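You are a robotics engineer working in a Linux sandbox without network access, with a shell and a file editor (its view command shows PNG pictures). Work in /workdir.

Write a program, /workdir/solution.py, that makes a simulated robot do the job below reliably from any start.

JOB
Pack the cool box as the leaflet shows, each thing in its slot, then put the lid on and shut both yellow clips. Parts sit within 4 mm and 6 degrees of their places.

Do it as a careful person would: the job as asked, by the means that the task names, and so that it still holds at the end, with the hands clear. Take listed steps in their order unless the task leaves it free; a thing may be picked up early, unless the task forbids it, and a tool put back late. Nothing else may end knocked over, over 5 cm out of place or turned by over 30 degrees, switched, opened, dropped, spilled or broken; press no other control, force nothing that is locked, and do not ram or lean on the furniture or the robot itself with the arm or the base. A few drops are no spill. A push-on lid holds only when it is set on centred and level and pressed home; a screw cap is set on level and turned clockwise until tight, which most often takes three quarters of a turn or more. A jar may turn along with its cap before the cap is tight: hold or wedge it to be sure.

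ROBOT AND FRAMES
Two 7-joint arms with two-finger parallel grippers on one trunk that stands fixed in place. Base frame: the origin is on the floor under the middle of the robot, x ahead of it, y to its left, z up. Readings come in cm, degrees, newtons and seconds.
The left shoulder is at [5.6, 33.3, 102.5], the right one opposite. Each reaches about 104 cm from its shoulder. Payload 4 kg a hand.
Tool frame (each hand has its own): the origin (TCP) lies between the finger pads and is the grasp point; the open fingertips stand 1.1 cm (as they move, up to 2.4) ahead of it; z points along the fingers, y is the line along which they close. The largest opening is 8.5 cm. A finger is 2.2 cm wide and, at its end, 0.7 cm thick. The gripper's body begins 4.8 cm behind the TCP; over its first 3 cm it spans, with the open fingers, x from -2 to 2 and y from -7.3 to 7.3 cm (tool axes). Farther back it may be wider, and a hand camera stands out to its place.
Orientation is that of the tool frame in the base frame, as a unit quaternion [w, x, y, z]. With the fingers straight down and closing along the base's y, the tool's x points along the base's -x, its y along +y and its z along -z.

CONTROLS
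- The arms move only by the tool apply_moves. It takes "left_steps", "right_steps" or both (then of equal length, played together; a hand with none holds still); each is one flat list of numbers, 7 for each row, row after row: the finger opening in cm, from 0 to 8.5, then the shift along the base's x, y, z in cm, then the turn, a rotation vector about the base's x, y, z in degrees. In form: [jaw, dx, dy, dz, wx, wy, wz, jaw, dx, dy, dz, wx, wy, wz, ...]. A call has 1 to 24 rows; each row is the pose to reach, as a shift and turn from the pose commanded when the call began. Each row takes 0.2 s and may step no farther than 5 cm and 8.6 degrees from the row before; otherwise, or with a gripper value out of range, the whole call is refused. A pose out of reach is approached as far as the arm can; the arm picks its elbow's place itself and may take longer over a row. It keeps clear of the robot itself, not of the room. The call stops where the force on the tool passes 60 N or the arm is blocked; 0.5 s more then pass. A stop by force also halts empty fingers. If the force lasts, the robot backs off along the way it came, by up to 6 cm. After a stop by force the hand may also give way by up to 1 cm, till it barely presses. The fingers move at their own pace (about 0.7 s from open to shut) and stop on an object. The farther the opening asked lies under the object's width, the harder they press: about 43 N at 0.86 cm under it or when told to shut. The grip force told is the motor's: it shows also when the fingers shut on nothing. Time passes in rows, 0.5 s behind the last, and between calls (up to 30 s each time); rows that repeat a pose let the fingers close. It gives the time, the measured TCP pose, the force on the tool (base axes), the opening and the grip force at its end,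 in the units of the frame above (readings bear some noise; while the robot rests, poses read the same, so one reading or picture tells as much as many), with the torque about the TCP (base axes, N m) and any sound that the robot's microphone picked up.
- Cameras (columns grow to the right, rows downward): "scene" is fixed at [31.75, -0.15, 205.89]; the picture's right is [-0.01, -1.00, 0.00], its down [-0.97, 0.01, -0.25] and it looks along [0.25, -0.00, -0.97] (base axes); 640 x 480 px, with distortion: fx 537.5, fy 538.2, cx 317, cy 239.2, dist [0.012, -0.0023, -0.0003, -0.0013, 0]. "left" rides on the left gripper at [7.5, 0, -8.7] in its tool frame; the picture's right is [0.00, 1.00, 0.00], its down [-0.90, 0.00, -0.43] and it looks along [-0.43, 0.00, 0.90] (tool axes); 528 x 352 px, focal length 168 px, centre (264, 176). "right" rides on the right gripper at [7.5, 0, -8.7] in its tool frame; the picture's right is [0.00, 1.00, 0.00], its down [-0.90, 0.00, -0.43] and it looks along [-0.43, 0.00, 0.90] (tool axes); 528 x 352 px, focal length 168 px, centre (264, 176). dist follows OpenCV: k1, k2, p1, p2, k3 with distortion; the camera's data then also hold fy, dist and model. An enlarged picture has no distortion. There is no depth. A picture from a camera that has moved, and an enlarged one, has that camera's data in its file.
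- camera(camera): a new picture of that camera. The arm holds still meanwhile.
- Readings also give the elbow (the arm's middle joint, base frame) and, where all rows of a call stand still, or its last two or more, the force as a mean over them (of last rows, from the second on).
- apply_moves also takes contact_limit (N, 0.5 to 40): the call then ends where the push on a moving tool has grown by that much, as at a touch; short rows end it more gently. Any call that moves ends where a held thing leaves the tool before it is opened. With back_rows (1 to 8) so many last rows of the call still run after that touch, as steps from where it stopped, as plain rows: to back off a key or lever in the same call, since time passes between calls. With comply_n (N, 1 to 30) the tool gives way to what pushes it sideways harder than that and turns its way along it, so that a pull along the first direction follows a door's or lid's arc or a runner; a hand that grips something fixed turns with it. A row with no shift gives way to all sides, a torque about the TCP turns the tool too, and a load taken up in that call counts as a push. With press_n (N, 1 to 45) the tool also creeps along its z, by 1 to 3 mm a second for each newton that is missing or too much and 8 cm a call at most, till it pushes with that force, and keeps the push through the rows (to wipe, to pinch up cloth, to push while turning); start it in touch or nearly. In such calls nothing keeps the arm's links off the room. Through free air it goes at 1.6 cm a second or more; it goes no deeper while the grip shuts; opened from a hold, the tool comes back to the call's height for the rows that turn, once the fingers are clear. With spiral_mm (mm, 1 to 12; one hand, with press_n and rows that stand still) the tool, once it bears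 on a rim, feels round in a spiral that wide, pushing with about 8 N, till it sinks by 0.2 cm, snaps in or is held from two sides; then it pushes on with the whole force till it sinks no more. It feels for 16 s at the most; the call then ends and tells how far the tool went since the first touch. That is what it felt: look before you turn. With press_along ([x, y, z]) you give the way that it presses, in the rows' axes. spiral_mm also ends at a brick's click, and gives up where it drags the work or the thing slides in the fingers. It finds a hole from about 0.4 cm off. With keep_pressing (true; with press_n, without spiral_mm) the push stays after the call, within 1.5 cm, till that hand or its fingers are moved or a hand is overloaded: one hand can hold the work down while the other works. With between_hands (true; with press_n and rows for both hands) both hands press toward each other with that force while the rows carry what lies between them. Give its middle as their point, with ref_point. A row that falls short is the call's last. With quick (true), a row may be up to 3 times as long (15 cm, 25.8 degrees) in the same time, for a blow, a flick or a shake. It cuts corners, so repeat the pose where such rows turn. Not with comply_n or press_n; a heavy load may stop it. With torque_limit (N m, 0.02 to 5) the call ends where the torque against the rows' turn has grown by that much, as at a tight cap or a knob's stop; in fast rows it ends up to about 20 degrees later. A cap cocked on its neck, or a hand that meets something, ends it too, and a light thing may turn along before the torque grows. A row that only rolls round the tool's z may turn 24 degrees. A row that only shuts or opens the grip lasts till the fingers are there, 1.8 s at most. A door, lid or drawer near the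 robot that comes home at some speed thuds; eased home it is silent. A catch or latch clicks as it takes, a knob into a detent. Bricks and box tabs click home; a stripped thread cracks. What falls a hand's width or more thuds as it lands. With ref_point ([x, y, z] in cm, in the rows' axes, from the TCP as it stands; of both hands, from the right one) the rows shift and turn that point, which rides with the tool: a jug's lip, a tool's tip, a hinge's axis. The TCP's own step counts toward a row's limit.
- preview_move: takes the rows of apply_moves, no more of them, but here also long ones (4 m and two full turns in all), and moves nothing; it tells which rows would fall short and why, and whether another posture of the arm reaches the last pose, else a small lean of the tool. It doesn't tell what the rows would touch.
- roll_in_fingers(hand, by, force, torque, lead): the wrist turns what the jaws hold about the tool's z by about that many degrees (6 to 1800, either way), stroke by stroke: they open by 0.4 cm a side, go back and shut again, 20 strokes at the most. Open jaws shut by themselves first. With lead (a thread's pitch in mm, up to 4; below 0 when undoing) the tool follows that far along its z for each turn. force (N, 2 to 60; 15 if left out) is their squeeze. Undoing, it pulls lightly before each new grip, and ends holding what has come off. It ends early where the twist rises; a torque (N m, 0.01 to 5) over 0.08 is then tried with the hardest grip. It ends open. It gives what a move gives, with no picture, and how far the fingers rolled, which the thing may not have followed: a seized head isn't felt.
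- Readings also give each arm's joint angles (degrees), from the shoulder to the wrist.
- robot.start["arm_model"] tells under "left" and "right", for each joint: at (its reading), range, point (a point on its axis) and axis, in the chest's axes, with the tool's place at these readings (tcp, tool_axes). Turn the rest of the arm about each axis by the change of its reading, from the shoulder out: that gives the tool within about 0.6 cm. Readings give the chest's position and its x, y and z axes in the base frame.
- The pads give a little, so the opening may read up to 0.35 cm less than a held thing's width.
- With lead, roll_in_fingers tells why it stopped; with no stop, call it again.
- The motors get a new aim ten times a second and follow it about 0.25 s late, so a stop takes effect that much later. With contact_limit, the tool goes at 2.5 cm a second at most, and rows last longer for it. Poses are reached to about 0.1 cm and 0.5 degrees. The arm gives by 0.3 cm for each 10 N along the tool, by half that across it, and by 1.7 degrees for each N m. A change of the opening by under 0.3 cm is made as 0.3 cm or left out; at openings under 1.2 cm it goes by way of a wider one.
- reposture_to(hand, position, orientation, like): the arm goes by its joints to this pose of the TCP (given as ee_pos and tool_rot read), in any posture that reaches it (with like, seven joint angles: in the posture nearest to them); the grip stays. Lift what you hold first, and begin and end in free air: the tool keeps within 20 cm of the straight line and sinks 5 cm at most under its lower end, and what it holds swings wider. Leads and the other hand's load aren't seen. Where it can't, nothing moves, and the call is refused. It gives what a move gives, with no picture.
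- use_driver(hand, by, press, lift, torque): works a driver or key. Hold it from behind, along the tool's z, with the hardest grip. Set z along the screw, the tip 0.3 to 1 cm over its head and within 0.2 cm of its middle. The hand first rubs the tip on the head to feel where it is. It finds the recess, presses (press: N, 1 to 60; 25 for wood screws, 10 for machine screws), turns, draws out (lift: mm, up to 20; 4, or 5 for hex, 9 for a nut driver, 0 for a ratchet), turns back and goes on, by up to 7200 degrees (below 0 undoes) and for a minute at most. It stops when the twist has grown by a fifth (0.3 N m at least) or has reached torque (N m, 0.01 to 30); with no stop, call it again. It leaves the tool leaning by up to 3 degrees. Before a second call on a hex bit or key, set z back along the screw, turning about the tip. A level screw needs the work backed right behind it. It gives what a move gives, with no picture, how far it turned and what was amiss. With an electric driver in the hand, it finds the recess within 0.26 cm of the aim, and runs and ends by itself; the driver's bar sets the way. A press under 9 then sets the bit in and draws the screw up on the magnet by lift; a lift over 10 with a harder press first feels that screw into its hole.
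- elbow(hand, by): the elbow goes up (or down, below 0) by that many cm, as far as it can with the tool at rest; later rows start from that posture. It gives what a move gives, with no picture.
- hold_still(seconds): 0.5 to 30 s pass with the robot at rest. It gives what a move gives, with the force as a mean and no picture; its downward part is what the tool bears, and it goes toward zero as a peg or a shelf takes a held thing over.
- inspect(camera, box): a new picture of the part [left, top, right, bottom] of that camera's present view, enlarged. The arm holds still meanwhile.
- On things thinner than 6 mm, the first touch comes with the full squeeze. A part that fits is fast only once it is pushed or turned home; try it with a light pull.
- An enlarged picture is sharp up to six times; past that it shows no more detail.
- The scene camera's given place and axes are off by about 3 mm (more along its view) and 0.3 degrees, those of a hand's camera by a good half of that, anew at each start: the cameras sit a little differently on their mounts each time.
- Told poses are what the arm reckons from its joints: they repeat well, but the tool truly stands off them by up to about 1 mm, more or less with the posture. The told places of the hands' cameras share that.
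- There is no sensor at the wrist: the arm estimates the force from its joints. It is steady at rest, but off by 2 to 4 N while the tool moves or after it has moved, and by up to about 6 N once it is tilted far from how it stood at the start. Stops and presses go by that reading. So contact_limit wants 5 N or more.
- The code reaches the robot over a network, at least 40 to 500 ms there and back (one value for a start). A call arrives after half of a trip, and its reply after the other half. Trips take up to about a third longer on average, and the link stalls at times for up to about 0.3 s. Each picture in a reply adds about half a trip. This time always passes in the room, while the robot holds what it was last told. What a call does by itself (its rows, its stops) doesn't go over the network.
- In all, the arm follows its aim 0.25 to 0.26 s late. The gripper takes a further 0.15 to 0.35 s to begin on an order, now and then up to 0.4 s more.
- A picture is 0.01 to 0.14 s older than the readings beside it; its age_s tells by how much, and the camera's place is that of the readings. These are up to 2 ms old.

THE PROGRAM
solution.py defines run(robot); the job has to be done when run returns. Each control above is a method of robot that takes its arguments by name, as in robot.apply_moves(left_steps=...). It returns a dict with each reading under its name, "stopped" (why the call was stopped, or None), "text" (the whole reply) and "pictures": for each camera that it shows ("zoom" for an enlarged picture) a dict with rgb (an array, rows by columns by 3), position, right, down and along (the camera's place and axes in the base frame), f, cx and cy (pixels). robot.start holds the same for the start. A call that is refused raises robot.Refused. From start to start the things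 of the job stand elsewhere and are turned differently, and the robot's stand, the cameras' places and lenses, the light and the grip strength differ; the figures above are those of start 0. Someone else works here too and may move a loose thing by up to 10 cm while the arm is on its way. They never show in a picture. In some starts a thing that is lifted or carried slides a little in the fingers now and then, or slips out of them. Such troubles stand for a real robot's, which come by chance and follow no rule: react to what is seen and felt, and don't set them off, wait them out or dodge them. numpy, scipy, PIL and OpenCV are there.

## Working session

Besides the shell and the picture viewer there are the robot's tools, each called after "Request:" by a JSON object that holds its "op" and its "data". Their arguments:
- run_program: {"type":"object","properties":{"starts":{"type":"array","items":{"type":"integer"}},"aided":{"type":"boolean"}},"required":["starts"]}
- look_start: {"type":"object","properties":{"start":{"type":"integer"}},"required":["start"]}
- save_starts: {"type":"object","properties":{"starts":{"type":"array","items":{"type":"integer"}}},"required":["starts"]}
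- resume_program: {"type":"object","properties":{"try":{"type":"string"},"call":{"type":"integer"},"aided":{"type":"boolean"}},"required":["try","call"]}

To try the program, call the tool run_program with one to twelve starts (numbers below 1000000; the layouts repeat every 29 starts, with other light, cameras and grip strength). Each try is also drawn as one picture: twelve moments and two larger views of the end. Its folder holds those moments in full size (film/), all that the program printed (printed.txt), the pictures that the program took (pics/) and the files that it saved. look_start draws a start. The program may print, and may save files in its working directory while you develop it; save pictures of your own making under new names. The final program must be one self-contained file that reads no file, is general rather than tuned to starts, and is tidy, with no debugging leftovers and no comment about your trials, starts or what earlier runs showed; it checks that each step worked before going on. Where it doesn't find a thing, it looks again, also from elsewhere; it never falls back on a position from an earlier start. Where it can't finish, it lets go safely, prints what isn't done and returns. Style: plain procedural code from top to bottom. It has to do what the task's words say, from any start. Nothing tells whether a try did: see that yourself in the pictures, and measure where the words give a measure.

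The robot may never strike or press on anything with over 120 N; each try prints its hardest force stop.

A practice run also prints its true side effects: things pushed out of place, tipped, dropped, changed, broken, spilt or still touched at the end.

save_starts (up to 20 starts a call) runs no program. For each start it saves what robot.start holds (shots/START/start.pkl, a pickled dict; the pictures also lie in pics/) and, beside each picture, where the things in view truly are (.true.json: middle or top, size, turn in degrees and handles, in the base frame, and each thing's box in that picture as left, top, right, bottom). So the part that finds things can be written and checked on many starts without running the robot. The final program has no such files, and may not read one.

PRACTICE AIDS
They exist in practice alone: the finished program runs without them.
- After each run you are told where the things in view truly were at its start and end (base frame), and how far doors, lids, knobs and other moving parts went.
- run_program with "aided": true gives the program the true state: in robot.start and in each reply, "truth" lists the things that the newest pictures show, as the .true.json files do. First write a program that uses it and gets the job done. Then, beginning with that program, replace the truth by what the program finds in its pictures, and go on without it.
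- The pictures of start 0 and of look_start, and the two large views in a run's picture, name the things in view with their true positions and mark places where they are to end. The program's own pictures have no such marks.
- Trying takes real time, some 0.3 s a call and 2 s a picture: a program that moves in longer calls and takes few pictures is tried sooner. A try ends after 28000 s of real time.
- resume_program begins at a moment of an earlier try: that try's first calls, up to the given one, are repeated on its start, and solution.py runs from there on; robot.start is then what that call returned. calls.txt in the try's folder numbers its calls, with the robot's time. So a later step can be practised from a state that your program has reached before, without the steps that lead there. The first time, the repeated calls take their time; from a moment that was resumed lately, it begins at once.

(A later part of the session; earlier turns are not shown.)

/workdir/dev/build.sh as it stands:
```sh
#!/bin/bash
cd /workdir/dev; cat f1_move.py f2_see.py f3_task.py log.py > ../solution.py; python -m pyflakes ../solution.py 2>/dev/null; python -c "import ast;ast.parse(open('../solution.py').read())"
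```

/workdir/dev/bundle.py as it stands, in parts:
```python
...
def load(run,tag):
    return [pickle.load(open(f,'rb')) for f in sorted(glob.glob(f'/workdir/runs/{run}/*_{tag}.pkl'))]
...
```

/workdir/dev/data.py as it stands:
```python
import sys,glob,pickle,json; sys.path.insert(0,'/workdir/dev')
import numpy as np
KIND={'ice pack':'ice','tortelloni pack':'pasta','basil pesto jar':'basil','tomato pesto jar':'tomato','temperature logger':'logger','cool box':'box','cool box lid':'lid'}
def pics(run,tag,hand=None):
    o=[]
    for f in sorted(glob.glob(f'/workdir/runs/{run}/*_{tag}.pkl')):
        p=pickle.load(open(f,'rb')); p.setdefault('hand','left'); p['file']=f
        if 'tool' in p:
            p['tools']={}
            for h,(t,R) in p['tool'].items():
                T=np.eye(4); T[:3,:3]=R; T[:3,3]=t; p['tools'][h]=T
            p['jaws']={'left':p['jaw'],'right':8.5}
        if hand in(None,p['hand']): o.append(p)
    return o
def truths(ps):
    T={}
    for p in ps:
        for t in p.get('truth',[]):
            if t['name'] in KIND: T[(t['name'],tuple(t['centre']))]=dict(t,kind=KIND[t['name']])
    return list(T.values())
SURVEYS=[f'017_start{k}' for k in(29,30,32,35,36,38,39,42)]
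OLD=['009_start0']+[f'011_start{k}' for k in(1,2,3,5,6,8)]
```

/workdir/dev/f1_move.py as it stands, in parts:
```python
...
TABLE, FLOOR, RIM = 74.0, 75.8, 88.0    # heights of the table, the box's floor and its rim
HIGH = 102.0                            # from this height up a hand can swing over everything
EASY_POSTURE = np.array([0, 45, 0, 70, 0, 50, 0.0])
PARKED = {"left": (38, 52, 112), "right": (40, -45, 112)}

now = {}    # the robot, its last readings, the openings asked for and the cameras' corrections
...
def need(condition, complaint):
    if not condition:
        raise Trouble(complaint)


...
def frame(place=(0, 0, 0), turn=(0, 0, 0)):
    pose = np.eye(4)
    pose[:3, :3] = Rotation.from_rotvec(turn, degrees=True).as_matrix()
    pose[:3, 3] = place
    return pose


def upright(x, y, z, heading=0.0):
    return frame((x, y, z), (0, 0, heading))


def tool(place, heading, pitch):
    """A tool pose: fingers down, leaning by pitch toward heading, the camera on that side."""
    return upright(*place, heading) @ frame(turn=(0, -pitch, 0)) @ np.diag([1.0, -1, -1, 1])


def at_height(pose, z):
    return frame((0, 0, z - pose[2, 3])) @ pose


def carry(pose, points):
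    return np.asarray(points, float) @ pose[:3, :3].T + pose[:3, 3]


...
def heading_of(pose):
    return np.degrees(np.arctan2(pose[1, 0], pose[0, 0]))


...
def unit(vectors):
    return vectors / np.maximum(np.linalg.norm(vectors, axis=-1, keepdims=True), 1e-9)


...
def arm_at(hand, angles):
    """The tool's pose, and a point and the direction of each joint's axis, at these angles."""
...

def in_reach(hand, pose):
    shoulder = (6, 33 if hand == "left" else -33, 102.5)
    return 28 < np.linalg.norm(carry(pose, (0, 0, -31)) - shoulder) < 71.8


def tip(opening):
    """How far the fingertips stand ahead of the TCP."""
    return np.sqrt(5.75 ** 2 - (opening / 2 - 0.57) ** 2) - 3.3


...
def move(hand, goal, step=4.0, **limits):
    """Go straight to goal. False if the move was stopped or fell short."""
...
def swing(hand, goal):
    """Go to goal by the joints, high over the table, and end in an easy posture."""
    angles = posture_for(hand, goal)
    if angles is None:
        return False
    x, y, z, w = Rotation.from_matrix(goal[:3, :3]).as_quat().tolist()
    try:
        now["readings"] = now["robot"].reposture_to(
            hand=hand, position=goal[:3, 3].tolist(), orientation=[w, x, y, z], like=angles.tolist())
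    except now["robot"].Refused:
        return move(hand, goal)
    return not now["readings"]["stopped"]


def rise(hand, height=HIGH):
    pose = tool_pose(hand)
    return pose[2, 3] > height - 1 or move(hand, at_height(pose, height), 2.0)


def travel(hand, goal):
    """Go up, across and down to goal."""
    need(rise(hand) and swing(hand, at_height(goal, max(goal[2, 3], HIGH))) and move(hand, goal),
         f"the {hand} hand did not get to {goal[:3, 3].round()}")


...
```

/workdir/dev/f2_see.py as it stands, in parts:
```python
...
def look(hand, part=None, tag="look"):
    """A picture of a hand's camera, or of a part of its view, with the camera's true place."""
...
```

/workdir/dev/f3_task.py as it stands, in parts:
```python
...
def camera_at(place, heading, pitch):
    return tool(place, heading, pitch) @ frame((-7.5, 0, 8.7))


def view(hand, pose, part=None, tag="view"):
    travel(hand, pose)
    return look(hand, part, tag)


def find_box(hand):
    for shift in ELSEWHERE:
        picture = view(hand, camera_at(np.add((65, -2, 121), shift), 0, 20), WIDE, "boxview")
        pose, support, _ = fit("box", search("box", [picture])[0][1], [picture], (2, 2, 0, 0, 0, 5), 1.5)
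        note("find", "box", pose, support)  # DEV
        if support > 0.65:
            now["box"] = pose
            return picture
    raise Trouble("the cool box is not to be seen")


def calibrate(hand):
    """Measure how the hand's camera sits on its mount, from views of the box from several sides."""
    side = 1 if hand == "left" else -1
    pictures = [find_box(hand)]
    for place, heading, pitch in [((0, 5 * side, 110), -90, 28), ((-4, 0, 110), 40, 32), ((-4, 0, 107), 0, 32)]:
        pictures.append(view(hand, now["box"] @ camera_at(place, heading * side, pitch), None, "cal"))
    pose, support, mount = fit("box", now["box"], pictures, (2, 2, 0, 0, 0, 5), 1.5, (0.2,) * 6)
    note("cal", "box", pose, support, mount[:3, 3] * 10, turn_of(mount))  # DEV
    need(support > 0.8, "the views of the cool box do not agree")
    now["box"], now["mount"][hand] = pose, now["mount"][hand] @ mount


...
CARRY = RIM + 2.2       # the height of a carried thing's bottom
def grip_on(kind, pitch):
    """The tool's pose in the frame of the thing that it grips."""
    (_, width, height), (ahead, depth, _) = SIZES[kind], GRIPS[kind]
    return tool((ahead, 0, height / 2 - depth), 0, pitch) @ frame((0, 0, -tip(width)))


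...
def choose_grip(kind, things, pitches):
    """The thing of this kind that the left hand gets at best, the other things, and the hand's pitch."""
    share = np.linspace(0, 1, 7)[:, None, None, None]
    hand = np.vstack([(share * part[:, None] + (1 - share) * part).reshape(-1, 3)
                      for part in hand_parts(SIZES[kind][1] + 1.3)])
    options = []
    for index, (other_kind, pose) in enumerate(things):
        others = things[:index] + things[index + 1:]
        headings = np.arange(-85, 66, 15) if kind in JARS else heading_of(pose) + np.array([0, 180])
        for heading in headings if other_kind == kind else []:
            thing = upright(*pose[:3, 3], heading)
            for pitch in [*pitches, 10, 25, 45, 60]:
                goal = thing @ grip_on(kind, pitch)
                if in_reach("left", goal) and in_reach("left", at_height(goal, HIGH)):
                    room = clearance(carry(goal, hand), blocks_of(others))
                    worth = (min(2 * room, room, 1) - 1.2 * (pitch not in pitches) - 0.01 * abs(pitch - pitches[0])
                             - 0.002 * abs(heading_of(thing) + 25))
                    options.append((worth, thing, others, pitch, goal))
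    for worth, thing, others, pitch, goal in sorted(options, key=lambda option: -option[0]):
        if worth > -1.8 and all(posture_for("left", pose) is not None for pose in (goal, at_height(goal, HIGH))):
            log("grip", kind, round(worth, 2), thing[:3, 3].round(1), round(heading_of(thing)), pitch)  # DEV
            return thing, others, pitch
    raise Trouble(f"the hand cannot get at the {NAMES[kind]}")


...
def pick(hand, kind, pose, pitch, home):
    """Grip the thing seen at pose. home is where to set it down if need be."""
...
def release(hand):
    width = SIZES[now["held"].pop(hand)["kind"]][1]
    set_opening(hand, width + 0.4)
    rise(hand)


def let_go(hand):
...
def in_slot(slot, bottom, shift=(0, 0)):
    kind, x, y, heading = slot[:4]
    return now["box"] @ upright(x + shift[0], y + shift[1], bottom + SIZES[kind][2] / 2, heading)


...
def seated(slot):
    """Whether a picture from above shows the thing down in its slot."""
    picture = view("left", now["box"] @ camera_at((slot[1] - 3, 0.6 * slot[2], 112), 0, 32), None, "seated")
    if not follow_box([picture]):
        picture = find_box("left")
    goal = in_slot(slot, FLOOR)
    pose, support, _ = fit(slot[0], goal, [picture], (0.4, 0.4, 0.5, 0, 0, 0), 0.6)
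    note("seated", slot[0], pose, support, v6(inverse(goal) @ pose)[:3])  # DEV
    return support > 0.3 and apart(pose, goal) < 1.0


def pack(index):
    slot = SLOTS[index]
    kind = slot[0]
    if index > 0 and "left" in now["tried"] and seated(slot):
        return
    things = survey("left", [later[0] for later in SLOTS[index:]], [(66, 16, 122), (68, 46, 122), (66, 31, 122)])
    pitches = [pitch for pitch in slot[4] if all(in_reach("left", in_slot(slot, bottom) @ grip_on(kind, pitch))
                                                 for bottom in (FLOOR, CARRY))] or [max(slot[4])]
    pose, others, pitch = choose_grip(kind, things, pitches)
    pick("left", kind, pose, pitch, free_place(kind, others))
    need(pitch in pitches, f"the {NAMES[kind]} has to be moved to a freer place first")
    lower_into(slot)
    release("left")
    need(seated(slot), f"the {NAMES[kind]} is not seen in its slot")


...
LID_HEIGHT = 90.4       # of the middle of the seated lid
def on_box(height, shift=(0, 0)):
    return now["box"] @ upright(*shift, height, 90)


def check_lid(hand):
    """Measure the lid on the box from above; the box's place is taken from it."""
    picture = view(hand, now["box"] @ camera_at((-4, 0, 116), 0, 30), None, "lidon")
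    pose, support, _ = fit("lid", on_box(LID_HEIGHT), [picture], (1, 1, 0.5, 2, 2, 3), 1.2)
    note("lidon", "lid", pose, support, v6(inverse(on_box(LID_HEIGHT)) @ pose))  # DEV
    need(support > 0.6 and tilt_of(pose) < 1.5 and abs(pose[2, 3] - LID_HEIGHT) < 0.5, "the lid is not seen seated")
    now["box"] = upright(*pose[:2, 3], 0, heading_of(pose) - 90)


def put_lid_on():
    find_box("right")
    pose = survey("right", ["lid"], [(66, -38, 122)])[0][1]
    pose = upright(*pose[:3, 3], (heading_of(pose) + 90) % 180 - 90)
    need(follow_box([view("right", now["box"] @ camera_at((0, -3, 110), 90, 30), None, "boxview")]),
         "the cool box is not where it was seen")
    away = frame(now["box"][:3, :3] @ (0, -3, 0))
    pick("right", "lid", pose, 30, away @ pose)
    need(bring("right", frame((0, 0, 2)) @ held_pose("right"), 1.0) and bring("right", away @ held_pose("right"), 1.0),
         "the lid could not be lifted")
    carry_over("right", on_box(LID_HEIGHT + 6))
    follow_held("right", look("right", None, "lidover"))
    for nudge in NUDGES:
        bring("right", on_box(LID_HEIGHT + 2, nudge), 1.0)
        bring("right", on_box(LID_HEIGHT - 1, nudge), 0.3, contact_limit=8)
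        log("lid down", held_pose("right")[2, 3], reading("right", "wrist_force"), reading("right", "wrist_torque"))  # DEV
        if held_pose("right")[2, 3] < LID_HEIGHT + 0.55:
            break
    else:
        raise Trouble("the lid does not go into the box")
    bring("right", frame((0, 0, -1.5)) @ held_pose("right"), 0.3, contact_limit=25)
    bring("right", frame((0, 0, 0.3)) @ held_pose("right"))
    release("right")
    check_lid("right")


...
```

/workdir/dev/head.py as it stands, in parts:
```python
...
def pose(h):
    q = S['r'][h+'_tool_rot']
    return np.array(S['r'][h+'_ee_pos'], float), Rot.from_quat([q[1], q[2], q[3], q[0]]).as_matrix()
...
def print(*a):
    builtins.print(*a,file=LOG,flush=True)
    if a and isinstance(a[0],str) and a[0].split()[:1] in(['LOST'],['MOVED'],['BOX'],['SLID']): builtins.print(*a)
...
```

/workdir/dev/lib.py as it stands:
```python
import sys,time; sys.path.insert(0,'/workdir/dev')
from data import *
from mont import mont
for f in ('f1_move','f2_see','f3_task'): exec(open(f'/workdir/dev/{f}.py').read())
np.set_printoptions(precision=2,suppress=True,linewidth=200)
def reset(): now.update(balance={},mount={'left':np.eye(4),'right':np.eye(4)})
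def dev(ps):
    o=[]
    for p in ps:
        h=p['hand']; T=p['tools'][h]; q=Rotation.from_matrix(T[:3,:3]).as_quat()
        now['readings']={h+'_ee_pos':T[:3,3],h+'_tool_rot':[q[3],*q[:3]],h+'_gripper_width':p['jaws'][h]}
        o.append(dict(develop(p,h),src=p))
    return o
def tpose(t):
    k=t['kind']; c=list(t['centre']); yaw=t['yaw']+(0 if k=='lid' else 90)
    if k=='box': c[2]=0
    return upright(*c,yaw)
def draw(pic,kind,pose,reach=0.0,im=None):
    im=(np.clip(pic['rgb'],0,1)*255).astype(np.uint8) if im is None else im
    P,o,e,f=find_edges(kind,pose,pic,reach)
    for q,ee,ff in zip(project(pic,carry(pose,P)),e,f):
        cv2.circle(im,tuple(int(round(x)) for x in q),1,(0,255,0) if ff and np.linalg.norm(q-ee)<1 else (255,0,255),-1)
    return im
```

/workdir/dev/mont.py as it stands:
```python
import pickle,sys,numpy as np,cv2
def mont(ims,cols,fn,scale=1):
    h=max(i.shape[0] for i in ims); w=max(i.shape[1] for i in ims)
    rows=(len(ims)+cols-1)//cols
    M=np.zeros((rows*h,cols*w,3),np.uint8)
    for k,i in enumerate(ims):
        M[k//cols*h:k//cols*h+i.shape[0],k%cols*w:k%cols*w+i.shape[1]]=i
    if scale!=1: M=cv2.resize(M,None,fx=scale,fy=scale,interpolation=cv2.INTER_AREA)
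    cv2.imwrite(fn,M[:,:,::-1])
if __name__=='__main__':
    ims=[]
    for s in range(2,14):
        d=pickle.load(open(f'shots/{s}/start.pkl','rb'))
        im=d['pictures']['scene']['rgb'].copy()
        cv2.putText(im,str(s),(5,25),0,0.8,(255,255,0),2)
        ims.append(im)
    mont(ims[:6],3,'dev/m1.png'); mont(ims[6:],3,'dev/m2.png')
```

Request:
{"op": "run_program", "data": {"starts": [0,3], "aided": true}}

```text
start 0: the program ran to its end; ended at 36 s after 26 calls; force stops 0; side effects: none; picture: runs/018_start0/film.png
truly, at the start (base frame, cm): cool box middle [70.1, -5.1, 81.0], turned -100.0 degrees; ice pack middle [83.6, 20.7, 79.5], turned -106.0 degrees; ice pack middle [67.5, 47.8, 79.5], turned -87.0 degrees; ice pack middle [63.7, 29.0, 79.5], turned -5.0 degrees; tortelloni pack middle [75.3, 28.6, 79.5], turned -92.0 degrees; tortelloni pack middle [78.1, 37.2, 79.5], turned -93.0 degrees; basil pesto jar middle [57.1, 19.6, 78.0], turned -84.0 degrees; tomato pesto jar middle [55.5, 29.6, 78.0], turned -109.0 degrees; basil pesto jar middle [54.2, 41.4, 78.0], turned -63.0 degrees; temperature logger middle [60.5, 42.1, 78.4], turned -165.0 degrees; cool box lid middle [70.0, -41.5, 77.2], turned 0.0 degrees; cool box right clip middle [67.0, -23.0, 84.6], turned to 115.0 degrees (shut 0.0, open 115.0)
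truly, at the end (base frame, cm): cool box middle [70.1, -5.1, 81.0], turned -100.0 degrees; ice pack middle [83.6, 20.7, 79.5], turned -106.0 degrees; ice pack middle [67.5, 47.8, 79.5], turned -87.0 degrees; ice pack middle [63.7, 29.0, 79.5], turned -5.0 degrees; tortelloni pack middle [75.3, 28.6, 79.5], turned -92.0 degrees; tortelloni pack middle [78.1, 37.2, 79.5], turned -93.0 degrees; basil pesto jar middle [57.1, 19.6, 78.0], turned -84.0 degrees; tomato pesto jar middle [55.5, 29.6, 78.0], turned -109.0 degrees; basil pesto jar middle [54.2, 41.4, 78.0], turned -63.0 degrees; temperature logger middle [60.5, 42.1, 78.4], turned -165.0 degrees; cool box lid middle [70.0, -41.5, 77.2], turned 0.0 degrees; cool box right clip middle [67.0, -23.0, 84.6], turned to 115.0 degrees (shut 0.0, open 115.0)
truly, parts that move: cool box right clip turns from 0 (shut) to 115 (open) degrees: 115 at the start, 115 to 115 on the way, 115 at the end; cool box left clip turns from 0 (shut) to 115 (open) degrees: 115 at the start, 115 to 115 on the way, 115 at the end
Trouble: the left hand did not get to [71.  2. 99.]
Trouble: the left hand did not get to [71.  2. 99.]
Trouble: the left hand did not get to [71.  2. 99.]
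Trouble: the left hand did not get to [71.  2. 99.]
Trouble: the left hand did not get to [71.  2. 99.]
Not done: measure the cool box, pack a basil pesto jar, pack a tomato pesto jar, pack a basil pesto jar, pack a temperature logger, pack a ice pack, pack a ice pack, pack a ice pack, pack a tortelloni pack, pack a tortelloni pack, make room, measure the cool box, put the lid on, shut the right clip, make room, shut the left clip

start 3: the program ran to its end; ended at 87 s after 46 calls; force stops 0; side effects: none; picture: runs/018_start3/film.png
truly, at the start (base frame, cm): cool box middle [68.3, -3.2, 81.0], turned -75.0 degrees; ice pack middle [75.4, 21.0, 79.5], turned -90.0 degrees; ice pack middle [76.6, 48.1, 79.5], turned -124.0 degrees; ice pack middle [62.3, 29.4, 79.5], turned 7.0 degrees; tortelloni pack middle [81.8, 27.1, 79.5], turned -89.0 degrees; tortelloni pack middle [75.2, 36.1, 79.5], turned -81.0 degrees; basil pesto jar middle [53.1, 21.2, 78.0], turned -85.0 degrees; tomato pesto jar middle [54.0, 29.6, 78.0], turned -83.0 degrees; basil pesto jar middle [57.2, 42.2, 78.0], turned -94.0 degrees; temperature logger middle [63.4, 41.7, 78.4], turned 177.0 degrees; cool box lid middle [68.4, -41.4, 77.2], turned 13.0 degrees; cool box left clip middle [63.4, 14.2, 84.6], turned to 115.0 degrees (shut 0.0, open 115.0)
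truly, at the end (base frame, cm): cool box middle [68.3, -3.2, 81.0], turned -75.0 degrees; ice pack middle [75.4, 21.0, 79.5], turned -90.0 degrees; ice pack middle [76.6, 48.1, 79.5], turned -124.0 degrees; ice pack middle [62.3, 29.4, 79.5], turned 7.0 degrees; tortelloni pack middle [81.8, 27.1, 79.5], turned -89.0 degrees; tortelloni pack middle [75.2, 36.1, 79.5], turned -81.0 degrees; basil pesto jar middle [53.1, 21.2, 78.0], turned -85.0 degrees; tomato pesto jar middle [54.0, 29.6, 78.0], turned -83.0 degrees; basil pesto jar middle [57.2, 42.2, 78.0], turned -94.0 degrees; temperature logger middle [63.4, 41.7, 78.4], turned 177.0 degrees; cool box lid middle [68.4, -41.4, 77.2], turned 13.0 degrees
truly, parts that move: cool box left clip turns from 0 (shut) to 115 (open) degrees: 115 at the start, 115 to 115 on the way, 115 at the end; cool box right clip turns from 0 (shut) to 115 (open) degrees: 115 at the start, 115 to 115 on the way, 115 at the end
Trouble: the left hand did not get to [63. -5. 99.]
Trouble: the left hand did not get to [63. -5. 99.]
Trouble: the left hand did not get to [63. -5. 99.]
Trouble: the left hand did not get to [63. -6. 99.]
Trouble: the left hand did not get to [63. -5. 99.]
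Not done: measure the cool box, pack a basil pesto jar, pack a tomato pesto jar, pack a basil pesto jar, pack a temperature logger, pack a ice pack, pack a ice pack, pack a ice pack, pack a tortelloni pack, pack a tortelloni pack, make room, measure the cool box, put the lid on, shut the right clip, make room, shut the left clip
```

```bash
cd /workdir; head -12 runs/018_start0/log.txt; head -12 runs/018_start3/log.txt; cat runs/017_start32/log.txt; head -30 runs/018_start3/calls.txt | cut -c1-200
```

```text
[7/0] DONE clear the view
[14/1]   find box 0.99 err [-1.  -0.7  0. ] yaw -0.2 tilt 0.0/0
[14/1] TROUBLE the left hand did not get to [71.  2. 99.]
[17/3]   find box 0.99 err [-0.9 -0.5  0. ] yaw -0.3 tilt 0.0/0
[17/3] TROUBLE the left hand did not get to [71.  2. 99.]
[20/5]   find box 0.99 err [-0.9 -0.5  0. ] yaw -0.3 tilt 0.0/0
[20/5] TROUBLE the left hand did not get to [71.  2. 99.]
[23/7]   find box 0.99 err [-0.6 -0.6  0. ] yaw -0.3 tilt 0.0/0
[23/7] TROUBLE the left hand did not get to [71.  2. 99.]
[26/9]   find box 0.98 err [-0.8 -0.4  0. ] yaw -0.2 tilt 0.0/0
[26/9] TROUBLE the left hand did not get to [71.  2. 99.]
[7/0] DONE clear the view
[14/1]   find box 1.00 err [-1.1  2.8  0. ] yaw 0.4 tilt 0.0/0
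[23/2] TROUBLE the left hand did not get to [63. -5. 99.]
[29/4]   find box 1.00 err [-1.3  2.6  0. ] yaw 0.4 tilt 0.0/0
[37/5] TROUBLE the left hand did not get to [63. -5. 99.]
[44/7]   find box 1.00 err [-1.2  2.5  0. ] yaw 0.4 tilt 0.0/0
[52/8] TROUBLE the left hand did not get to [63. -5. 99.]
[58/10]   find box 1.00 err [-1.5  2.5  0. ] yaw 0.4 tilt 0.0/0
[67/11] TROUBLE the left hand did not get to [63. -6. 99.]
[73/13]   find box 1.00 err [-1.3  2.9  0. ] yaw 0.4 tilt 0.0/0
[82/14] TROUBLE the left hand did not get to [63. -5. 99.]
[15] True [-14.6, 22.9, 2.0, 65.4, -4.0, 80.1, 16.5]
[17] True [0.9, 23.3, 0.0, 64.8, 0.0, 80.1, -1.0]
[19] True [19.2, 25.0, -1.8, 62.3, 5.2, 81.6, -21.1]
[21] True [34.3, 34.3, -4.3, 51.6, 9.2, 80.9, -27.9]
[25] True [0.4, 45.5, -31.6, 61.6, -0.7, 60.4, 55.3]
[32] True [48.1, 70.5, 30.4, 3.2, 3.7, 108.9, -89.3]
[34] True [57.7, 45.9, 24.6, 67.4, 12.0, 52.4, -63.8]
[42] True [-5.8, 19.3, 0.9, 75.5, -2.1, 70.2, 7.0]
[46] True [26.4, 24.7, -1.2, 91.2, 13.1, 33.6, -21.3]
[50] True [1.1, 66.1, -42.2, 19.0, 8.1, 98.9, 86.5]
1 6.2 s reposture_to
2 6.9 s apply_moves
3 13.6 s reposture_to
4 14.3 s apply_moves
5 14.4 s inspect
6 20.5 s reposture_to
7 21.5 s apply_moves
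8 21.6 s camera
9 22.8 s apply_moves
10 22.8 s camera
11 28.2 s reposture_to
12 29.0 s apply_moves
13 29.1 s inspect
14 35.2 s reposture_to
15 36.1 s apply_moves
16 36.2 s camera
17 37.4 s apply_moves
18 37.5 s camera
19 42.9 s reposture_to
20 43.6 s apply_moves
21 43.7 s inspect
22 49.8 s reposture_to
23 50.8 s apply_moves
24 50.8 s camera
25 52.0 s apply_moves
26 52.1 s camera
27 57.5 s reposture_to
28 58.3 s apply_moves
29 58.4 s inspect
30 64.5 s reposture_to
```

```bash
cd /workdir/dev; cat > t_reach.py <<'E'
from lib import *
def dist(hand,pose): return np.linalg.norm(carry(pose,(0,0,-31))-(6,33 if hand=='left' else -33,102.5))
def worst(hand,g): 
    L=[]
    for x in(65,72):
      for y in(-6,0):
        for a in(-14,20):
            G=upright(x,y,0,a)@g; L+=[dist(hand,G),dist(hand,at_height(G,max(100,G[2,3])))]
    return round(min(L),1),round(max(L),1),g[2,3].round(1)
for c,h,p in [((0,5,110),-90,28),((-5,3,110),-85,36),((-5,0,110),-80,40),((-4,0,110),40,32),((-6,3,110),30,40),((-7,4,110),35,42),((-4,0,107),0,32),((-2,0,107),0,38),((-4,0,116),0,30),((-4,0,116),0,36),((5.7,-5.5,112),0,32),((4,-4,112),-15,40),((0,3,110),-90,30)]:
    print(c,h,p,worst('left',camera_at(c,h,p)),worst('right',camera_at((c[0],-c[1],c[2]),-h,p)))
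print(dist('left',camera_at((65,-2,121),0,20)),dist('left',camera_at((70,-9,123),0,20)),dist('left',camera_at((65,-2,121),-15,25)),dist('left',camera_at((73,39,124),0,22)))
for s,h in((1,'left'),(-1,'right')): print([worst(h,tool((0,s*o,z),-70*s,60)@frame((-1.1,0,-tip(0)))) for o,z in((24,100),(24,80),(16,90))])
print(worst('right',upright(0,0,96.4,90)@grip_on('lid',30)))
E
python t_reach.py
```

```text
(0, 5, 110) -90 28 (np.float64(57.9), np.float64(77.6), np.float64(98.8)) (np.float64(58.9), np.float64(78.6), np.float64(98.8))
(-5, 3, 110) -85 36 (np.float64(51.9), np.float64(70.5), np.float64(98.6)) (np.float64(52.2), np.float64(71.7), np.float64(98.6))
(-5, 0, 110) -80 40 (np.float64(51.5), np.float64(68.4), np.float64(98.5)) (np.float64(51.0), np.float64(69.1), np.float64(98.5))
(-4, 0, 110) 40 32 (np.float64(60.1), np.float64(80.9), np.float64(98.6)) (np.float64(54.5), np.float64(74.7), np.float64(98.6))
(-6, 3, 110) 30 40 (np.float64(52.5), np.float64(74.0), np.float64(98.5)) (np.float64(47.4), np.float64(67.4), np.float64(98.5))
(-7, 4, 110) 35 42 (np.float64(52.3), np.float64(74.3), np.float64(98.5)) (np.float64(46.9), np.float64(67.6), np.float64(98.5))
(-4, 0, 107) 0 32 (np.float64(50.5), np.float64(69.1), np.float64(95.6)) (np.float64(47.0), np.float64(63.4), np.float64(95.6))
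(-2, 0, 107) 0 38 (np.float64(50.2), np.float64(68.7), np.float64(95.5)) (np.float64(46.7), np.float64(63.0), np.float64(95.5))
(-4, 0, 116) 0 30 (np.float64(55.3), np.float64(71.3), np.float64(104.7)) (np.float64(52.2), np.float64(65.8), np.float64(104.7))
(-4, 0, 116) 0 36 (np.float64(53.1), np.float64(70.0), np.float64(104.6)) (np.float64(49.9), np.float64(64.2), np.float64(104.6))
(5.7, -5.5, 112) 0 32 (np.float64(62.6), np.float64(78.1), np.float64(100.6)) (np.float64(58.6), np.float64(73.2), np.float64(100.6))
(4, -4, 112) -15 40 (np.float64(56.8), np.float64(70.3), np.float64(100.5)) (np.float64(54.0), np.float64(65.7), np.float64(100.5))
(0, 3, 110) -90 30 (np.float64(58.4), np.float64(77.4), np.float64(98.7)) (np.float64(59.1), np.float64(78.2), np.float64(98.7))
67.45813529215648 75.56065481484826 63.94902236129238 65.25210169398693
[(np.float64(35.0), np.float64(72.7), np.float64(100.3)), (np.float64(33.1), np.float64(72.6), np.float64(80.3)), (np.float64(34.7), np.float64(69.1), np.float64(90.3))]
[(np.float64(41.7), np.float64(79.4), np.float64(100.3)), (np.float64(40.1), np.float64(79.4), np.float64(80.3)), (np.float64(39.4), np.float64(74.7), np.float64(90.3))]
(np.float64(61.3), np.float64(77.6), np.float64(99.9))
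```

```bash
cd /workdir/dev; cat > t_reach2.py <<'E'
from lib import *
def dist(hand,pose): return np.linalg.norm(carry(pose,(0,0,-31))-(6,33 if hand=='left' else -33,102.5))
d=pickle.load(open('/workdir/shots/3/start.pkl','rb'))
class R: start=d
now['robot']=R
m=d['arm_model']['right']; print(np.array(m['point']).round(1),m['tcp'],m['at'])
T,P,A=arm_at('right',np.array([0,45,0,2,0,0,0.])); print(np.linalg.norm(T[:3,3]-P[1]),np.linalg.norm(P[5]-P[1]),np.linalg.norm(T[:3,3]-P[5]),P)
for k in range(15):
    fs=glob.glob(f'/workdir/shots/{k}/pics/*scene*.true.json')
    if not fs: print(k,'-'); continue
    t=[t for t in json.load(open(fs[0]))['things'] if t['name']=='cool box'][0]; B=upright(*t['centre'][:2],0,t['yaw']+90)
    print(k,t['centre'][:2],t['yaw']+90,'lid',[round(dist('right',B@upright(0,0,93.5,90)@grip_on('lid',p)),1).item() for p in(30,45,55)],
      'clipR',[round(dist('right',B@tool((0,-24,80.5),h,60)@frame((-1.1,0,-tip(0)))),1).item() for h in(70,55)],'clipL',[round(dist('left',B@tool((0,24,80.5),-h,60)@frame((-1.1,0,-tip(0)))),1).item() for h in(70,55)])
E
python t_reach2.py
```

```text
[[  6.  -33.  -12.8]
 [  6.3 -33.4   0. ]
 [ 11.5 -30.8  20.2]
 [ 15.8 -27.1  40.5]
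 [ 29.9 -12.1  37. ]
 [ 37.2  -4.7  35.2]
 [ 37.3  -4.7  18.5]] [37.35, -4.65, 4.3] [33.7, 15.97, -11.32, 83.99, 3.29, 80.19, 134.9]
104.45110899326072 73.50617804991975 30.95020070169043 [[  6.01 -33.    89.64]
 [  6.01 -33.54 102.48]
 [ 20.89 -34.18 117.36]
 [ 35.77 -33.54 132.23]
 [ 51.01 -32.9  146.44]
 [ 58.76 -32.87 153.67]
 [ 71.01 -32.86 165.09]]
0 [70.1, -5.1] -10.0 lid [66.0, 62.4, 60.6] clipR [50.3, 42.9] clipL [65.1, 57.5]
1 [66.6, -3.9] -9.0 lid [63.3, 59.6, 57.7] clipR [47.6, 40.1] clipL [61.1, 53.5]
2 [65.0, -1.2] 4.0 lid [65.7, 63.3, 62.2] clipR [56.7, 49.1] clipL [48.7, 41.3]
3 [68.3, -3.2] 15.0 lid [71.3, 70.5, 70.3] clipR [70.0, 62.4] clipL [41.2, 34.6]
4 [67.7, -4.8] 0.0 lid [66.4, 64.0, 62.8] clipR [57.1, 49.4] clipL [53.8, 46.4]
5 [70.1, -3.5] -3.0 lid [68.1, 65.2, 63.8] clipR [56.0, 48.5] clipL [59.2, 51.6]
6 [68.8, -3.0] 18.0 lid [72.6, 72.2, 72.1] clipR [73.0, 65.4] clipL [39.1, 32.8]
7 [67.0, -3.6] -12.0 lid [63.0, 58.9, 56.7] clipR [45.1, 37.8] clipL [64.2, 56.6]
8 [67.0, -4.7] -11.0 lid [63.0, 59.1, 57.1] clipR [46.5, 39.1] clipL [63.1, 55.4]
9 [65.5, -4.1] 5.0 lid [65.8, 63.8, 62.9] clipR [59.2, 51.5] clipL [47.4, 40.1]
10 [71.0, -4.1] -12.0 lid [66.6, 62.6, 60.6] clipR [48.9, 41.6] clipL [68.0, 60.3]
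11 [65.6, -4.1] -7.0 lid [62.8, 59.3, 57.6] clipR [48.6, 41.1] clipL [58.3, 50.7]
12 [71.1, -1.3] -2.0 lid [69.8, 66.8, 65.4] clipR [57.1, 49.5] clipL [59.9, 52.3]
13 [66.3, -2.6] -6.0 lid [64.0, 60.5, 58.8] clipR [49.5, 42.0] clipL [58.5, 50.9]
14 [67.1, -2.7] 11.0 lid [69.2, 67.9, 67.3] clipR [65.3, 57.7] clipL [43.8, 36.8]
```

```bash
cd /workdir/dev; python - <<'E'
s=open('f1_move.py').read()
s=s.replace('HIGH = 102.0 ','HIGH = 100.0 ')
s=s.replace('''PARKED =''','''SIDE = {"left": 1, "right": -1}
PARKED =''',1)
s=s.replace('''def in_reach(hand, pose):
    shoulder = (6, 33 if hand == "left" else -33, 102.5)
    return 28 < np.linalg.norm(carry(pose, (0, 0, -31)) - shoulder) < 71.8
''','''def from_shoulder(hand, pose):
    """From the shoulder to the wrist, with the tool at this pose."""
    return carry(pose, (0, 0, -31)) - (6, 33 * SIDE[hand], 102.5)


def in_reach(hand, pose):
    """Whether the arm reaches this pose, and the one above it from which it is approached."""
    return all(28 < np.linalg.norm(from_shoulder(hand, at_height(pose, z))) < 71.8
               for z in (pose[2, 3], max(pose[2, 3], HIGH)))
''')
s=s.replace('''    if angles is None:
        return False
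''','''    if angles is None:
        return move(hand, goal)
''')
s=s.replace('''    need(rise(hand) and swing(hand, at_height(goal, max(goal[2, 3], HIGH))) and move(hand, goal),
         f"the {hand} hand did not get to {goal[:3, 3].round()}")''','''    rise(hand)
    need(swing(hand, at_height(goal, max(goal[2, 3], HIGH))) and (goal[2, 3] >= HIGH or move(hand, goal)),
         f"the {hand} hand did not get to {goal[:3, 3].round()}")''')
s=s.replace('''    return pose[2, 3] > height - 1 or move(hand, at_height(pose, height), 2.0)''','''    if pose[2, 3] < height - 1:
        move(hand, at_height(pose, height), 2.0)''')
open('f1_move.py','w').write(s)
s=open('f3_task.py').read()
s=s.replace('''    travel(hand, pose)
    return look(hand, part, tag)''','''    """A picture from this pose of the tool, or from as near to it as the arm reaches."""
    back = -unit(from_shoulder(hand, pose) * (1, 1, 0))
    travel(hand, next((frame(back * way) @ pose for way in range(20) if in_reach(hand, frame(back * way) @ pose)), pose))
    return look(hand, part, tag)''')
s=s.replace('''    side = 1 if hand == "left" else -1
    pictures = [find_box(hand)]
    for place, heading, pitch in [((0, 5 * side, 110), -90, 28), ((-4, 0, 110), 40, 32), ((-4, 0, 107), 0, 32)]:
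        pictures.append(view(hand, now["box"] @ camera_at(place, heading * side, pitch), None, "cal"))''','''    pictures = [find_box(hand)]
    for place, heading, pitch in [((-2, 0, 110), -90, 36), ((-5, 0, 110), 30, 40), ((-3, 0, 107), -10, 34)]:
        pictures.append(view(hand, camera_at(now["box"][:3, 3] + place, heading * SIDE[hand], pitch), None, "cal"))''')
s=s.replace('''camera_at(np.add((65, -2, 121), shift), 0, 20)''','''camera_at(np.add((65, -2, 121), shift), -10 * SIDE[hand], 20)''')
s=s.replace('''if in_reach("left", goal) and in_reach("left", at_height(goal, HIGH)):''','''if in_reach("left", goal):''')
s=s.replace('''    pitches = [pitch for pitch in slot[4] if all(in_reach("left", in_slot(slot, bottom) @ grip_on(kind, pitch))
                                                 for bottom in (FLOOR, CARRY))] or [max(slot[4])]''','''    pitches = [pitch for pitch in slot[4] if in_reach("left", in_slot(slot, FLOOR) @ grip_on(kind, pitch))] or [max(slot[4])]''')
s=s.replace('camera_at((slot[1] - 3, 0.6 * slot[2], 112), 0, 32)','camera_at((slot[1] - 4, 0.6 * slot[2], 112), -10, 36)')
s=s.replace('camera_at((-4, 0, 116), 0, 30)','camera_at((-4, 0, 117), -20 * SIDE[hand], 32)')
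s=s.replace('camera_at((0, -3, 110), 90, 30)','camera_at((-2, 0, 110), 80, 38)')
s=s.replace('pick("right", "lid", pose, 30,','pick("right", "lid", pose, 40,').replace('on_box(LID_HEIGHT + 6)','on_box(LID_HEIGHT + 4)')
s=s.replace('''    side = 1 if hand == "left" else -1

    def corner_at(out, height):
        return now["box"] @ tool((0, side * out, height), -70 * side, 60) @ frame((-1.1, 0, -tip(0)))

    check_lid(hand)
    travel(hand, corner_at(24, 100))''','''    check_lid(hand)
    side = SIDE[hand]
    heading = -side * np.clip(74 + side * heading_of(now["box"]), 50, 70)

    def corner_at(out, height):
        return now["box"] @ tool((0, side * out, height), heading, 60) @ frame((-1.1, 0, -tip(0)))

    travel(hand, corner_at(24, 103))''')
open('f3_task.py','w').write(s)
E
./build.sh
```

```text
(no output)
```

Request:
{"op": "run_program", "data": {"starts": [0,3], "aided": true}}

```text
start 0: the program ran to its end; ended at 430 s after 215 calls; force stops 0; side effects: none; picture: runs/019_start0/film.png
truly, at the start (base frame, cm): cool box middle [70.1, -5.1, 81.0], turned -100.0 degrees; ice pack middle [83.6, 20.7, 79.5], turned -106.0 degrees; ice pack middle [67.5, 47.8, 79.5], turned -87.0 degrees; ice pack middle [63.7, 29.0, 79.5], turned -5.0 degrees; tortelloni pack middle [75.3, 28.6, 79.5], turned -92.0 degrees; tortelloni pack middle [78.1, 37.2, 79.5], turned -93.0 degrees; basil pesto jar middle [57.1, 19.6, 78.0], turned -84.0 degrees; tomato pesto jar middle [55.5, 29.6, 78.0], turned -109.0 degrees; basil pesto jar middle [54.2, 41.4, 78.0], turned -63.0 degrees; temperature logger middle [60.5, 42.1, 78.4], turned -165.0 degrees; cool box lid middle [70.0, -41.5, 77.2], turned 0.0 degrees; cool box right clip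 middle [67.0, -23.0, 84.6], turned to 115.0 degrees (shut 0.0, open 115.0)
truly, at the end (base frame, cm): cool box middle [70.1, -5.1, 81.0], turned -100.0 degrees; ice pack middle [83.6, 20.7, 79.5], turned -106.0 degrees; ice pack middle [67.5, 47.8, 79.5], turned -87.0 degrees; ice pack middle [63.7, 29.0, 79.5], turned -5.0 degrees; tortelloni pack middle [75.3, 28.6, 79.5], turned -92.0 degrees; tortelloni pack middle [78.1, 37.2, 79.5], turned -93.0 degrees; basil pesto jar middle [66.3, 42.1, 78.0], turned -89.0 degrees; tomato pesto jar middle [55.5, 29.6, 78.0], turned -109.0 degrees; basil pesto jar middle [68.1, 20.1, 78.0], turned 128.0 degrees; temperature logger middle [60.5, 42.1, 78.4], turned -165.0 degrees; cool box lid middle [70.0, -41.5, 77.2], turned 0.0 degrees; cool box right clip middle [67.0, -23.0, 84.6], turned to 115.0 degrees (shut 0.0, open 115.0)
truly, parts that move: cool box right clip turns from 0 (shut) to 115 (open) degrees: 115 at the start, 115 to 115 on the way, 115 at the end; cool box left clip turns from 0 (shut) to 115 (open) degrees: 115 at the start, 115 to 115 on the way, 115 at the end
Trouble: the cool box is not where it was seen
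Trouble: the cool box is not where it was seen
Trouble: the basil pesto jar has to be moved to a freer place first
Trouble: the basil pesto jar has to be moved to a freer place first
Trouble: the basil pesto jar has to be moved to a freer place first
Not done: pack a basil pesto jar, pack a tomato pesto jar, pack a basil pesto jar, pack a temperature logger, pack a ice pack, pack a ice pack, pack a ice pack, pack a tortelloni pack, pack a tortelloni pack, make room, measure the cool box, put the lid on, shut the right clip, make room, shut the left clip

start 3: the program ran to its end; ended at 568 s after 312 calls; force stops 0; side effects: none; picture: runs/019_start3/film.png
truly, at the start (base frame, cm): cool box middle [68.3, -3.2, 81.0], turned -75.0 degrees; ice pack middle [75.4, 21.0, 79.5], turned -90.0 degrees; ice pack middle [76.6, 48.1, 79.5], turned -124.0 degrees; ice pack middle [62.3, 29.4, 79.5], turned 7.0 degrees; tortelloni pack middle [81.8, 27.1, 79.5], turned -89.0 degrees; tortelloni pack middle [75.2, 36.1, 79.5], turned -81.0 degrees; basil pesto jar middle [53.1, 21.2, 78.0], turned -85.0 degrees; tomato pesto jar middle [54.0, 29.6, 78.0], turned -83.0 degrees; basil pesto jar middle [57.2, 42.2, 78.0], turned -94.0 degrees; temperature logger middle [63.4, 41.7, 78.4], turned 177.0 degrees; cool box lid middle [68.4, -41.4, 77.2], turned 13.0 degrees; cool box left clip middle [63.4, 14.2, 84.6], turned to 115.0 degrees (shut 0.0, open 115.0)
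truly, at the end (base frame, cm): cool box middle [68.3, -3.2, 81.0], turned -75.0 degrees; ice pack middle [75.4, 21.0, 79.5], turned -90.0 degrees; ice pack middle [76.6, 48.1, 79.5], turned -124.0 degrees; ice pack middle [62.3, 29.4, 79.5], turned 7.0 degrees; tortelloni pack middle [81.8, 27.1, 79.5], turned -89.0 degrees; tortelloni pack middle [75.2, 36.1, 79.5], turned -81.0 degrees; basil pesto jar middle [53.1, 21.2, 78.0], turned -85.0 degrees; tomato pesto jar middle [54.0, 29.6, 78.0], turned -83.0 degrees; basil pesto jar middle [62.4, 49.9, 78.0], turned 29.0 degrees; temperature logger middle [63.4, 41.7, 78.4], turned 177.0 degrees; cool box lid middle [68.4, -41.4, 77.2], turned 13.0 degrees
truly, parts that move: cool box left clip turns from 0 (shut) to 115 (open) degrees: 115 at the start, 115 to 115 on the way, 115 at the end; cool box right clip turns from 0 (shut) to 115 (open) degrees: 115 at the start, 115 to 115 on the way, 115 at the end
Trouble: the cool box is not where it was seen
Trouble: the cool box is not where it was seen
Trouble: the cool box is not where it was seen
Trouble: the cool box is not where it was seen
Trouble: the cool box is not where it was seen
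Not done: pack a basil pesto jar, pack a tomato pesto jar, pack a basil pesto jar, pack a temperature logger, pack a ice pack, pack a ice pack, pack a ice pack, pack a tortelloni pack, pack a tortelloni pack, make room, measure the cool box, put the lid on, shut the right clip, make room, shut the left clip
```

```bash
cd /workdir; head -70 runs/019_start0/log.txt; ls -l --time-style=full-iso runs/019_start0/*.pkl | awk '{print $7,$9}' | sed -n '1,6p;$p'; ls -l --time-style=full-iso runs/019_start3/*.pkl | awk '{print $7,$9}' | sed -n '1,6p;$p'; ls -ld --time-style=full-iso runs/019*/film.png
```

```text
[6/0] DONE clear the view
[12/1]   find box 0.97 err [-1.1 -1.2  0. ] yaw -0.3 tilt 0.0/0
[36/4]   cal box 1.00 err [-2.3 -0.6  0. ] yaw -0.0 tilt 0.0/0 [-0.15  1.78  1.67] [ 0.13 -0.03 -0.15]
[36/4] DONE measure the cool box
[46/7]   survey basil 0.76 err [-0.6 -2.4  0. ] yaw -6.0 tilt 0.0/0 0.95
[46/7]   survey basil 0.64 err [ 0.9 -4.   0. ] yaw -27.0 tilt 0.0/0 0.94
[46/7]   survey tomato 0.47 err [ 0.3 -1.1  0. ] yaw 19.0 tilt 0.0/0 0.84
[46/7]   survey logger 0.84 err [ 0.5 -1.9  0. ] yaw -0.7 tilt 0.0/0 0.9
[46/7]   survey ice 0.89 err [1.3 2.4 0. ] yaw -0.4 tilt 0.0/0 0.97
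[46/7]   survey ice 0.85 err [-2.3  0.4  0. ] yaw -0.8 tilt 0.0/0 0.89
[46/7]   survey ice 0.86 err [-3.  -1.3  0. ] yaw 0.1 tilt 0.0/0 0.89
[46/7]   survey pasta 0.84 err [-4.1 -0.6  0. ] yaw -0.4 tilt 0.0/90 1.08
[46/7]   survey pasta 0.85 err [-2.9 -0.9  0. ] yaw 0.4 tilt 0.0/90 1.06
[46/7] grip basil 1.0 [53.8 41.3 78. ] -25 50
[59/8]   hover basil 0.94 err [-2.2 -2.4  0. ] yaw 38.0 tilt 0.0/0
[67/9]   around basil 0.82 err [-2.  -3.1  0. ] yaw 38.0 tilt 0.0/0
[70/10]   grip basil 0.77 err [-2.1 -1.5  0.5] yaw 39.4 tilt 0.2/0 5.08 41.7 [ 0.9 -1.4 -1.8 -0.   0.1 -0. ]
[85/11]   held basil 0.83 err [-2.4 -1.7  1.1] yaw 39.1 tilt 0.5/0 [ 0.   0.   0.5  0.  -0.1  0. ] 5.08
[85/11]   follow box 0.17 err [-2.6  0.1  0. ] yaw -0.0 tilt 0.0/0
[90/12]   find box 0.85 err [-2.5 -0.6  0. ] yaw -0.1 tilt 0.0/0
[99/13]   held basil 0.76 err [-4.3 -2.1  2.6] yaw 39.2 tilt 0.2/0 [-1.5 -0.   2.9 -0.   0.1 -0. ] 5.08
[99/13]   follow box 0.13 err [-3.  -0.4  0. ] yaw -0.0 tilt 0.0/0
[104/14]   find box 0.85 err [-2.5 -0.6  0. ] yaw -0.1 tilt 0.0/0
[115/15]   held basil 0.91 err [-5.  -1.5  4.4] yaw 38.8 tilt 0.2/1 [-2.3 -0.   4.2  0.   0.2  0. ] 5.08
[115/15]   follow box 0.17 err [-3.   0.5  0. ] yaw -0.2 tilt 0.0/0
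[121/16]   find box 0.85 err [-2.4 -0.4  0. ] yaw -0.1 tilt 0.0/0
[121/16] TROUBLE the cool box is not where it was seen
[139/17]    move left [ -0.    0.1 -16.8   0.   -0.1   0.3] {'contact_limit': 8} stopped in row 10 (left hand): the force on the tool changed by as muc [] [66.92, 19.96, 84.4] [49.5, 50.1, 44.5, 118.4, 17.8, -28.2, -51.4]
[141/17]    move left [-0.   0.  -3.9 -0.1  0.3 -0.3] {'contact_limit': 6} stopped in row 5 (left hand): the force on the tool changed by as much [] [66.88, 19.97, 84.39] [49.5, 50.0, 44.4, 118.5, 17.7, -28.0, -51.2]
[155/20]   survey basil 0.80 err [ 0.  -2.4  0. ] yaw 37.0 tilt 0.0/0 0.98
[155/20]   survey basil 0.67 err [-0.7 -2.2  0. ] yaw -6.0 tilt 0.0/0 0.92
[155/20]   survey tomato 0.99 err [ 0.9 -2.8  0. ] yaw 19.0 tilt 0.0/0 1.0
[155/20]   survey logger 0.84 err [ 0.2 -1.9  0. ] yaw -1.1 tilt 0.0/0 0.92
[155/20]   survey ice 0.89 err [1.  2.3 0. ] yaw -0.4 tilt 0.0/0 0.97
[155/20]   survey ice 0.87 err [-2.2  0.2  0. ] yaw -0.5 tilt 0.0/0 0.89
[155/20]   survey ice 0.87 err [-2.9 -1.4  0. ] yaw 0.1 tilt 0.0/0 0.89
[155/20]   survey pasta 0.86 err [-3.9 -0.9  0. ] yaw -0.4 tilt 0.0/90 1.09
[155/20]   survey pasta 0.86 err [-3.1 -1.2  0. ] yaw 0.4 tilt 0.0/90 1.06
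[155/20] grip basil 0.94 [56.9 19.7 78. ] 5 50
[167/21]   hover basil 0.85 err [-3.4 -1.2  0. ] yaw -1.0 tilt 0.0/0
[176/22]   around basil 0.73 err [-2.7 -1.2  0. ] yaw -1.0 tilt 0.0/0
[178/23]   grip basil 0.89 err [-2.7 -0.6 -0.1] yaw -0.9 tilt 0.5/0 5.13 42.6 [ 1.  -0.9 -1.3  0.   0.1 -0. ]
[191/24]   held basil 0.82 err [-1.9 -1.5 -0.7] yaw -0.4 tilt 0.3/0 [-0.5 -0.   1.1 -0.  -0.   0. ] 5.13
[191/24]   follow box 0.07 err [-2.3  0.8  0. ] yaw 0.1 tilt 0.0/0
[196/25]   find box 0.85 err [-2.4 -0.3  0. ] yaw -0.0 tilt 0.0/0
[207/26]   held basil 0.89 err [-2.9 -2.  -0.4] yaw -0.8 tilt 0.4/0 [ 0.  -0.   0.7  0.  -0.1  0. ] 5.13
[207/26]   follow box 0.13 err [-2.9 -0.1  0. ] yaw -0.0 tilt 0.0/0
[212/27]   find box 0.85 err [-2.5 -0.4  0. ] yaw -0.1 tilt 0.0/0
[221/28]   held basil 0.88 err [-3.  -1.4 -0.1] yaw -0.9 tilt 0.5/0 [-0.6 -0.   0.8  0.  -0.1  0. ] 5.13
[221/28]   follow box 0.07 err [-2.5  0.8  0. ] yaw 0.1 tilt 0.0/0
[226/29]   find box 0.85 err [-2.7 -0.4  0. ] yaw -0.1 tilt 0.0/0
[226/29] TROUBLE the cool box is not where it was seen
[246/30]    move left [  0.1   0.  -16.7  -0.    0.2  -0.3] {'contact_limit': 8} stopped in row 11 (left hand): the force on the tool changed by as muc [] [64.78, 42.0, 84.33] [-23.4, 41.9, -12.6, 123.1, 8.7, -33.4, 8.2]
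[248/30]    move left [-0.1  0.  -3.3 -0.4  0.2 -0.3] {'contact_limit': 6} stopped in row 5 (left hand): the force on the tool changed by as much [] [64.77, 41.96, 84.28] [-23.3, 41.6, -12.5, 122.8, 8.8, -32.3, 8.2]
[263/33]   survey basil 0.92 err [ 0.4 -2.2  0. ] yaw -1.0 tilt 0.0/0 0.98
[263/33]   survey basil 0.81 err [ 0.2 -2.6  0. ] yaw 37.0 tilt 0.0/0 0.98
[263/33]   survey tomato 0.93 err [ 0.1 -2.3  0. ] yaw 19.0 tilt 0.0/0 1.0
[263/33]   survey logger 0.79 err [ 0.2 -2.1  0. ] yaw -0.9 tilt 0.0/0 0.92
[263/33]   survey ice 0.90 err [1.4 2.4 0. ] yaw -0.5 tilt 0.0/0 0.97
[263/33]   survey ice 0.77 err [-2.6  0.5  0. ] yaw -0.8 tilt 0.0/0 0.89
[263/33]   survey ice 0.87 err [-3.1 -1.2  0. ] yaw 0.1 tilt 0.0/0 0.89
[263/33]   survey pasta 0.85 err [-3.9 -0.7  0. ] yaw -0.4 tilt 0.0/90 1.09
[263/33]   survey pasta 0.85 err [-3.1 -0.9  0. ] yaw 0.5 tilt 0.0/90 1.06
[263/33] grip basil -0.97 [68.3 19.9 78. ] -55 10
[274/34]   hover basil 0.72 err [-1.9 -2.5  0. ] yaw -18.0 tilt 0.0/0
[284/35]   around basil 0.63 err [ 0.2 -2.8  0. ] yaw -18.0 tilt 0.0/0
[286/36]   grip basil 0.58 err [ 0.1 -1.1  1.3] yaw -18.2 tilt 0.2/0 5.13 40.3 [ 4.2 -0.9  4.9 -0.   0.5 -0. ]
[286/36] TROUBLE the basil pesto jar has to be moved to a freer place first
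[306/37]    move left [-0.   0.  -2.2 -0.5 -0.1 -0.4] {'contact_limit': 6} stopped in row 9 (left hand): the force on the tool changed by as much [] [67.71, 19.92, 82.36] [13.5, 48.5, 1.1, 75.3, 1.9, 46.1, -13.8]
[319/40]   survey basil 0.81 err [-0.7 -2.6  0. ] yaw -18.0 tilt 0.0/0 0.98
03:24:25.270670428 runs/019_start0/001_boxview.pkl
03:24:33.802512121 runs/019_start0/002_cal.pkl
03:24:44.909881225 runs/019_start0/003_cal.pkl
03:24:51.610549988 runs/019_start0/004_cal.pkl
03:24:57.189736529 runs/019_start0/005_survey.pkl
03:25:00.751454706 runs/019_start0/006_survey.pkl
03:33:26.106236874 runs/019_start0/051_scene.pkl
03:24:24.124674009 runs/019_start3/001_boxview.pkl
03:24:32.244242616 runs/019_start3/002_cal.pkl
03:24:42.697343403 runs/019_start3/003_cal.pkl
03:24:48.380171237 runs/019_start3/004_cal.pkl
03:24:53.001639823 runs/019_start3/005_survey.pkl
03:24:57.197661944 runs/019_start3/006_survey.pkl
03:37:21.683682142 runs/019_start3/069_scene.pkl
-rw-r--r-- 1 agent agent 1284814 1970-01-01 00:00:00.000000000 +0000 runs/019_start0/film.png
-rw-r--r-- 1 agent agent 1388112 1970-01-01 00:00:00.000000000 +0000 runs/019_start3/film.png
```

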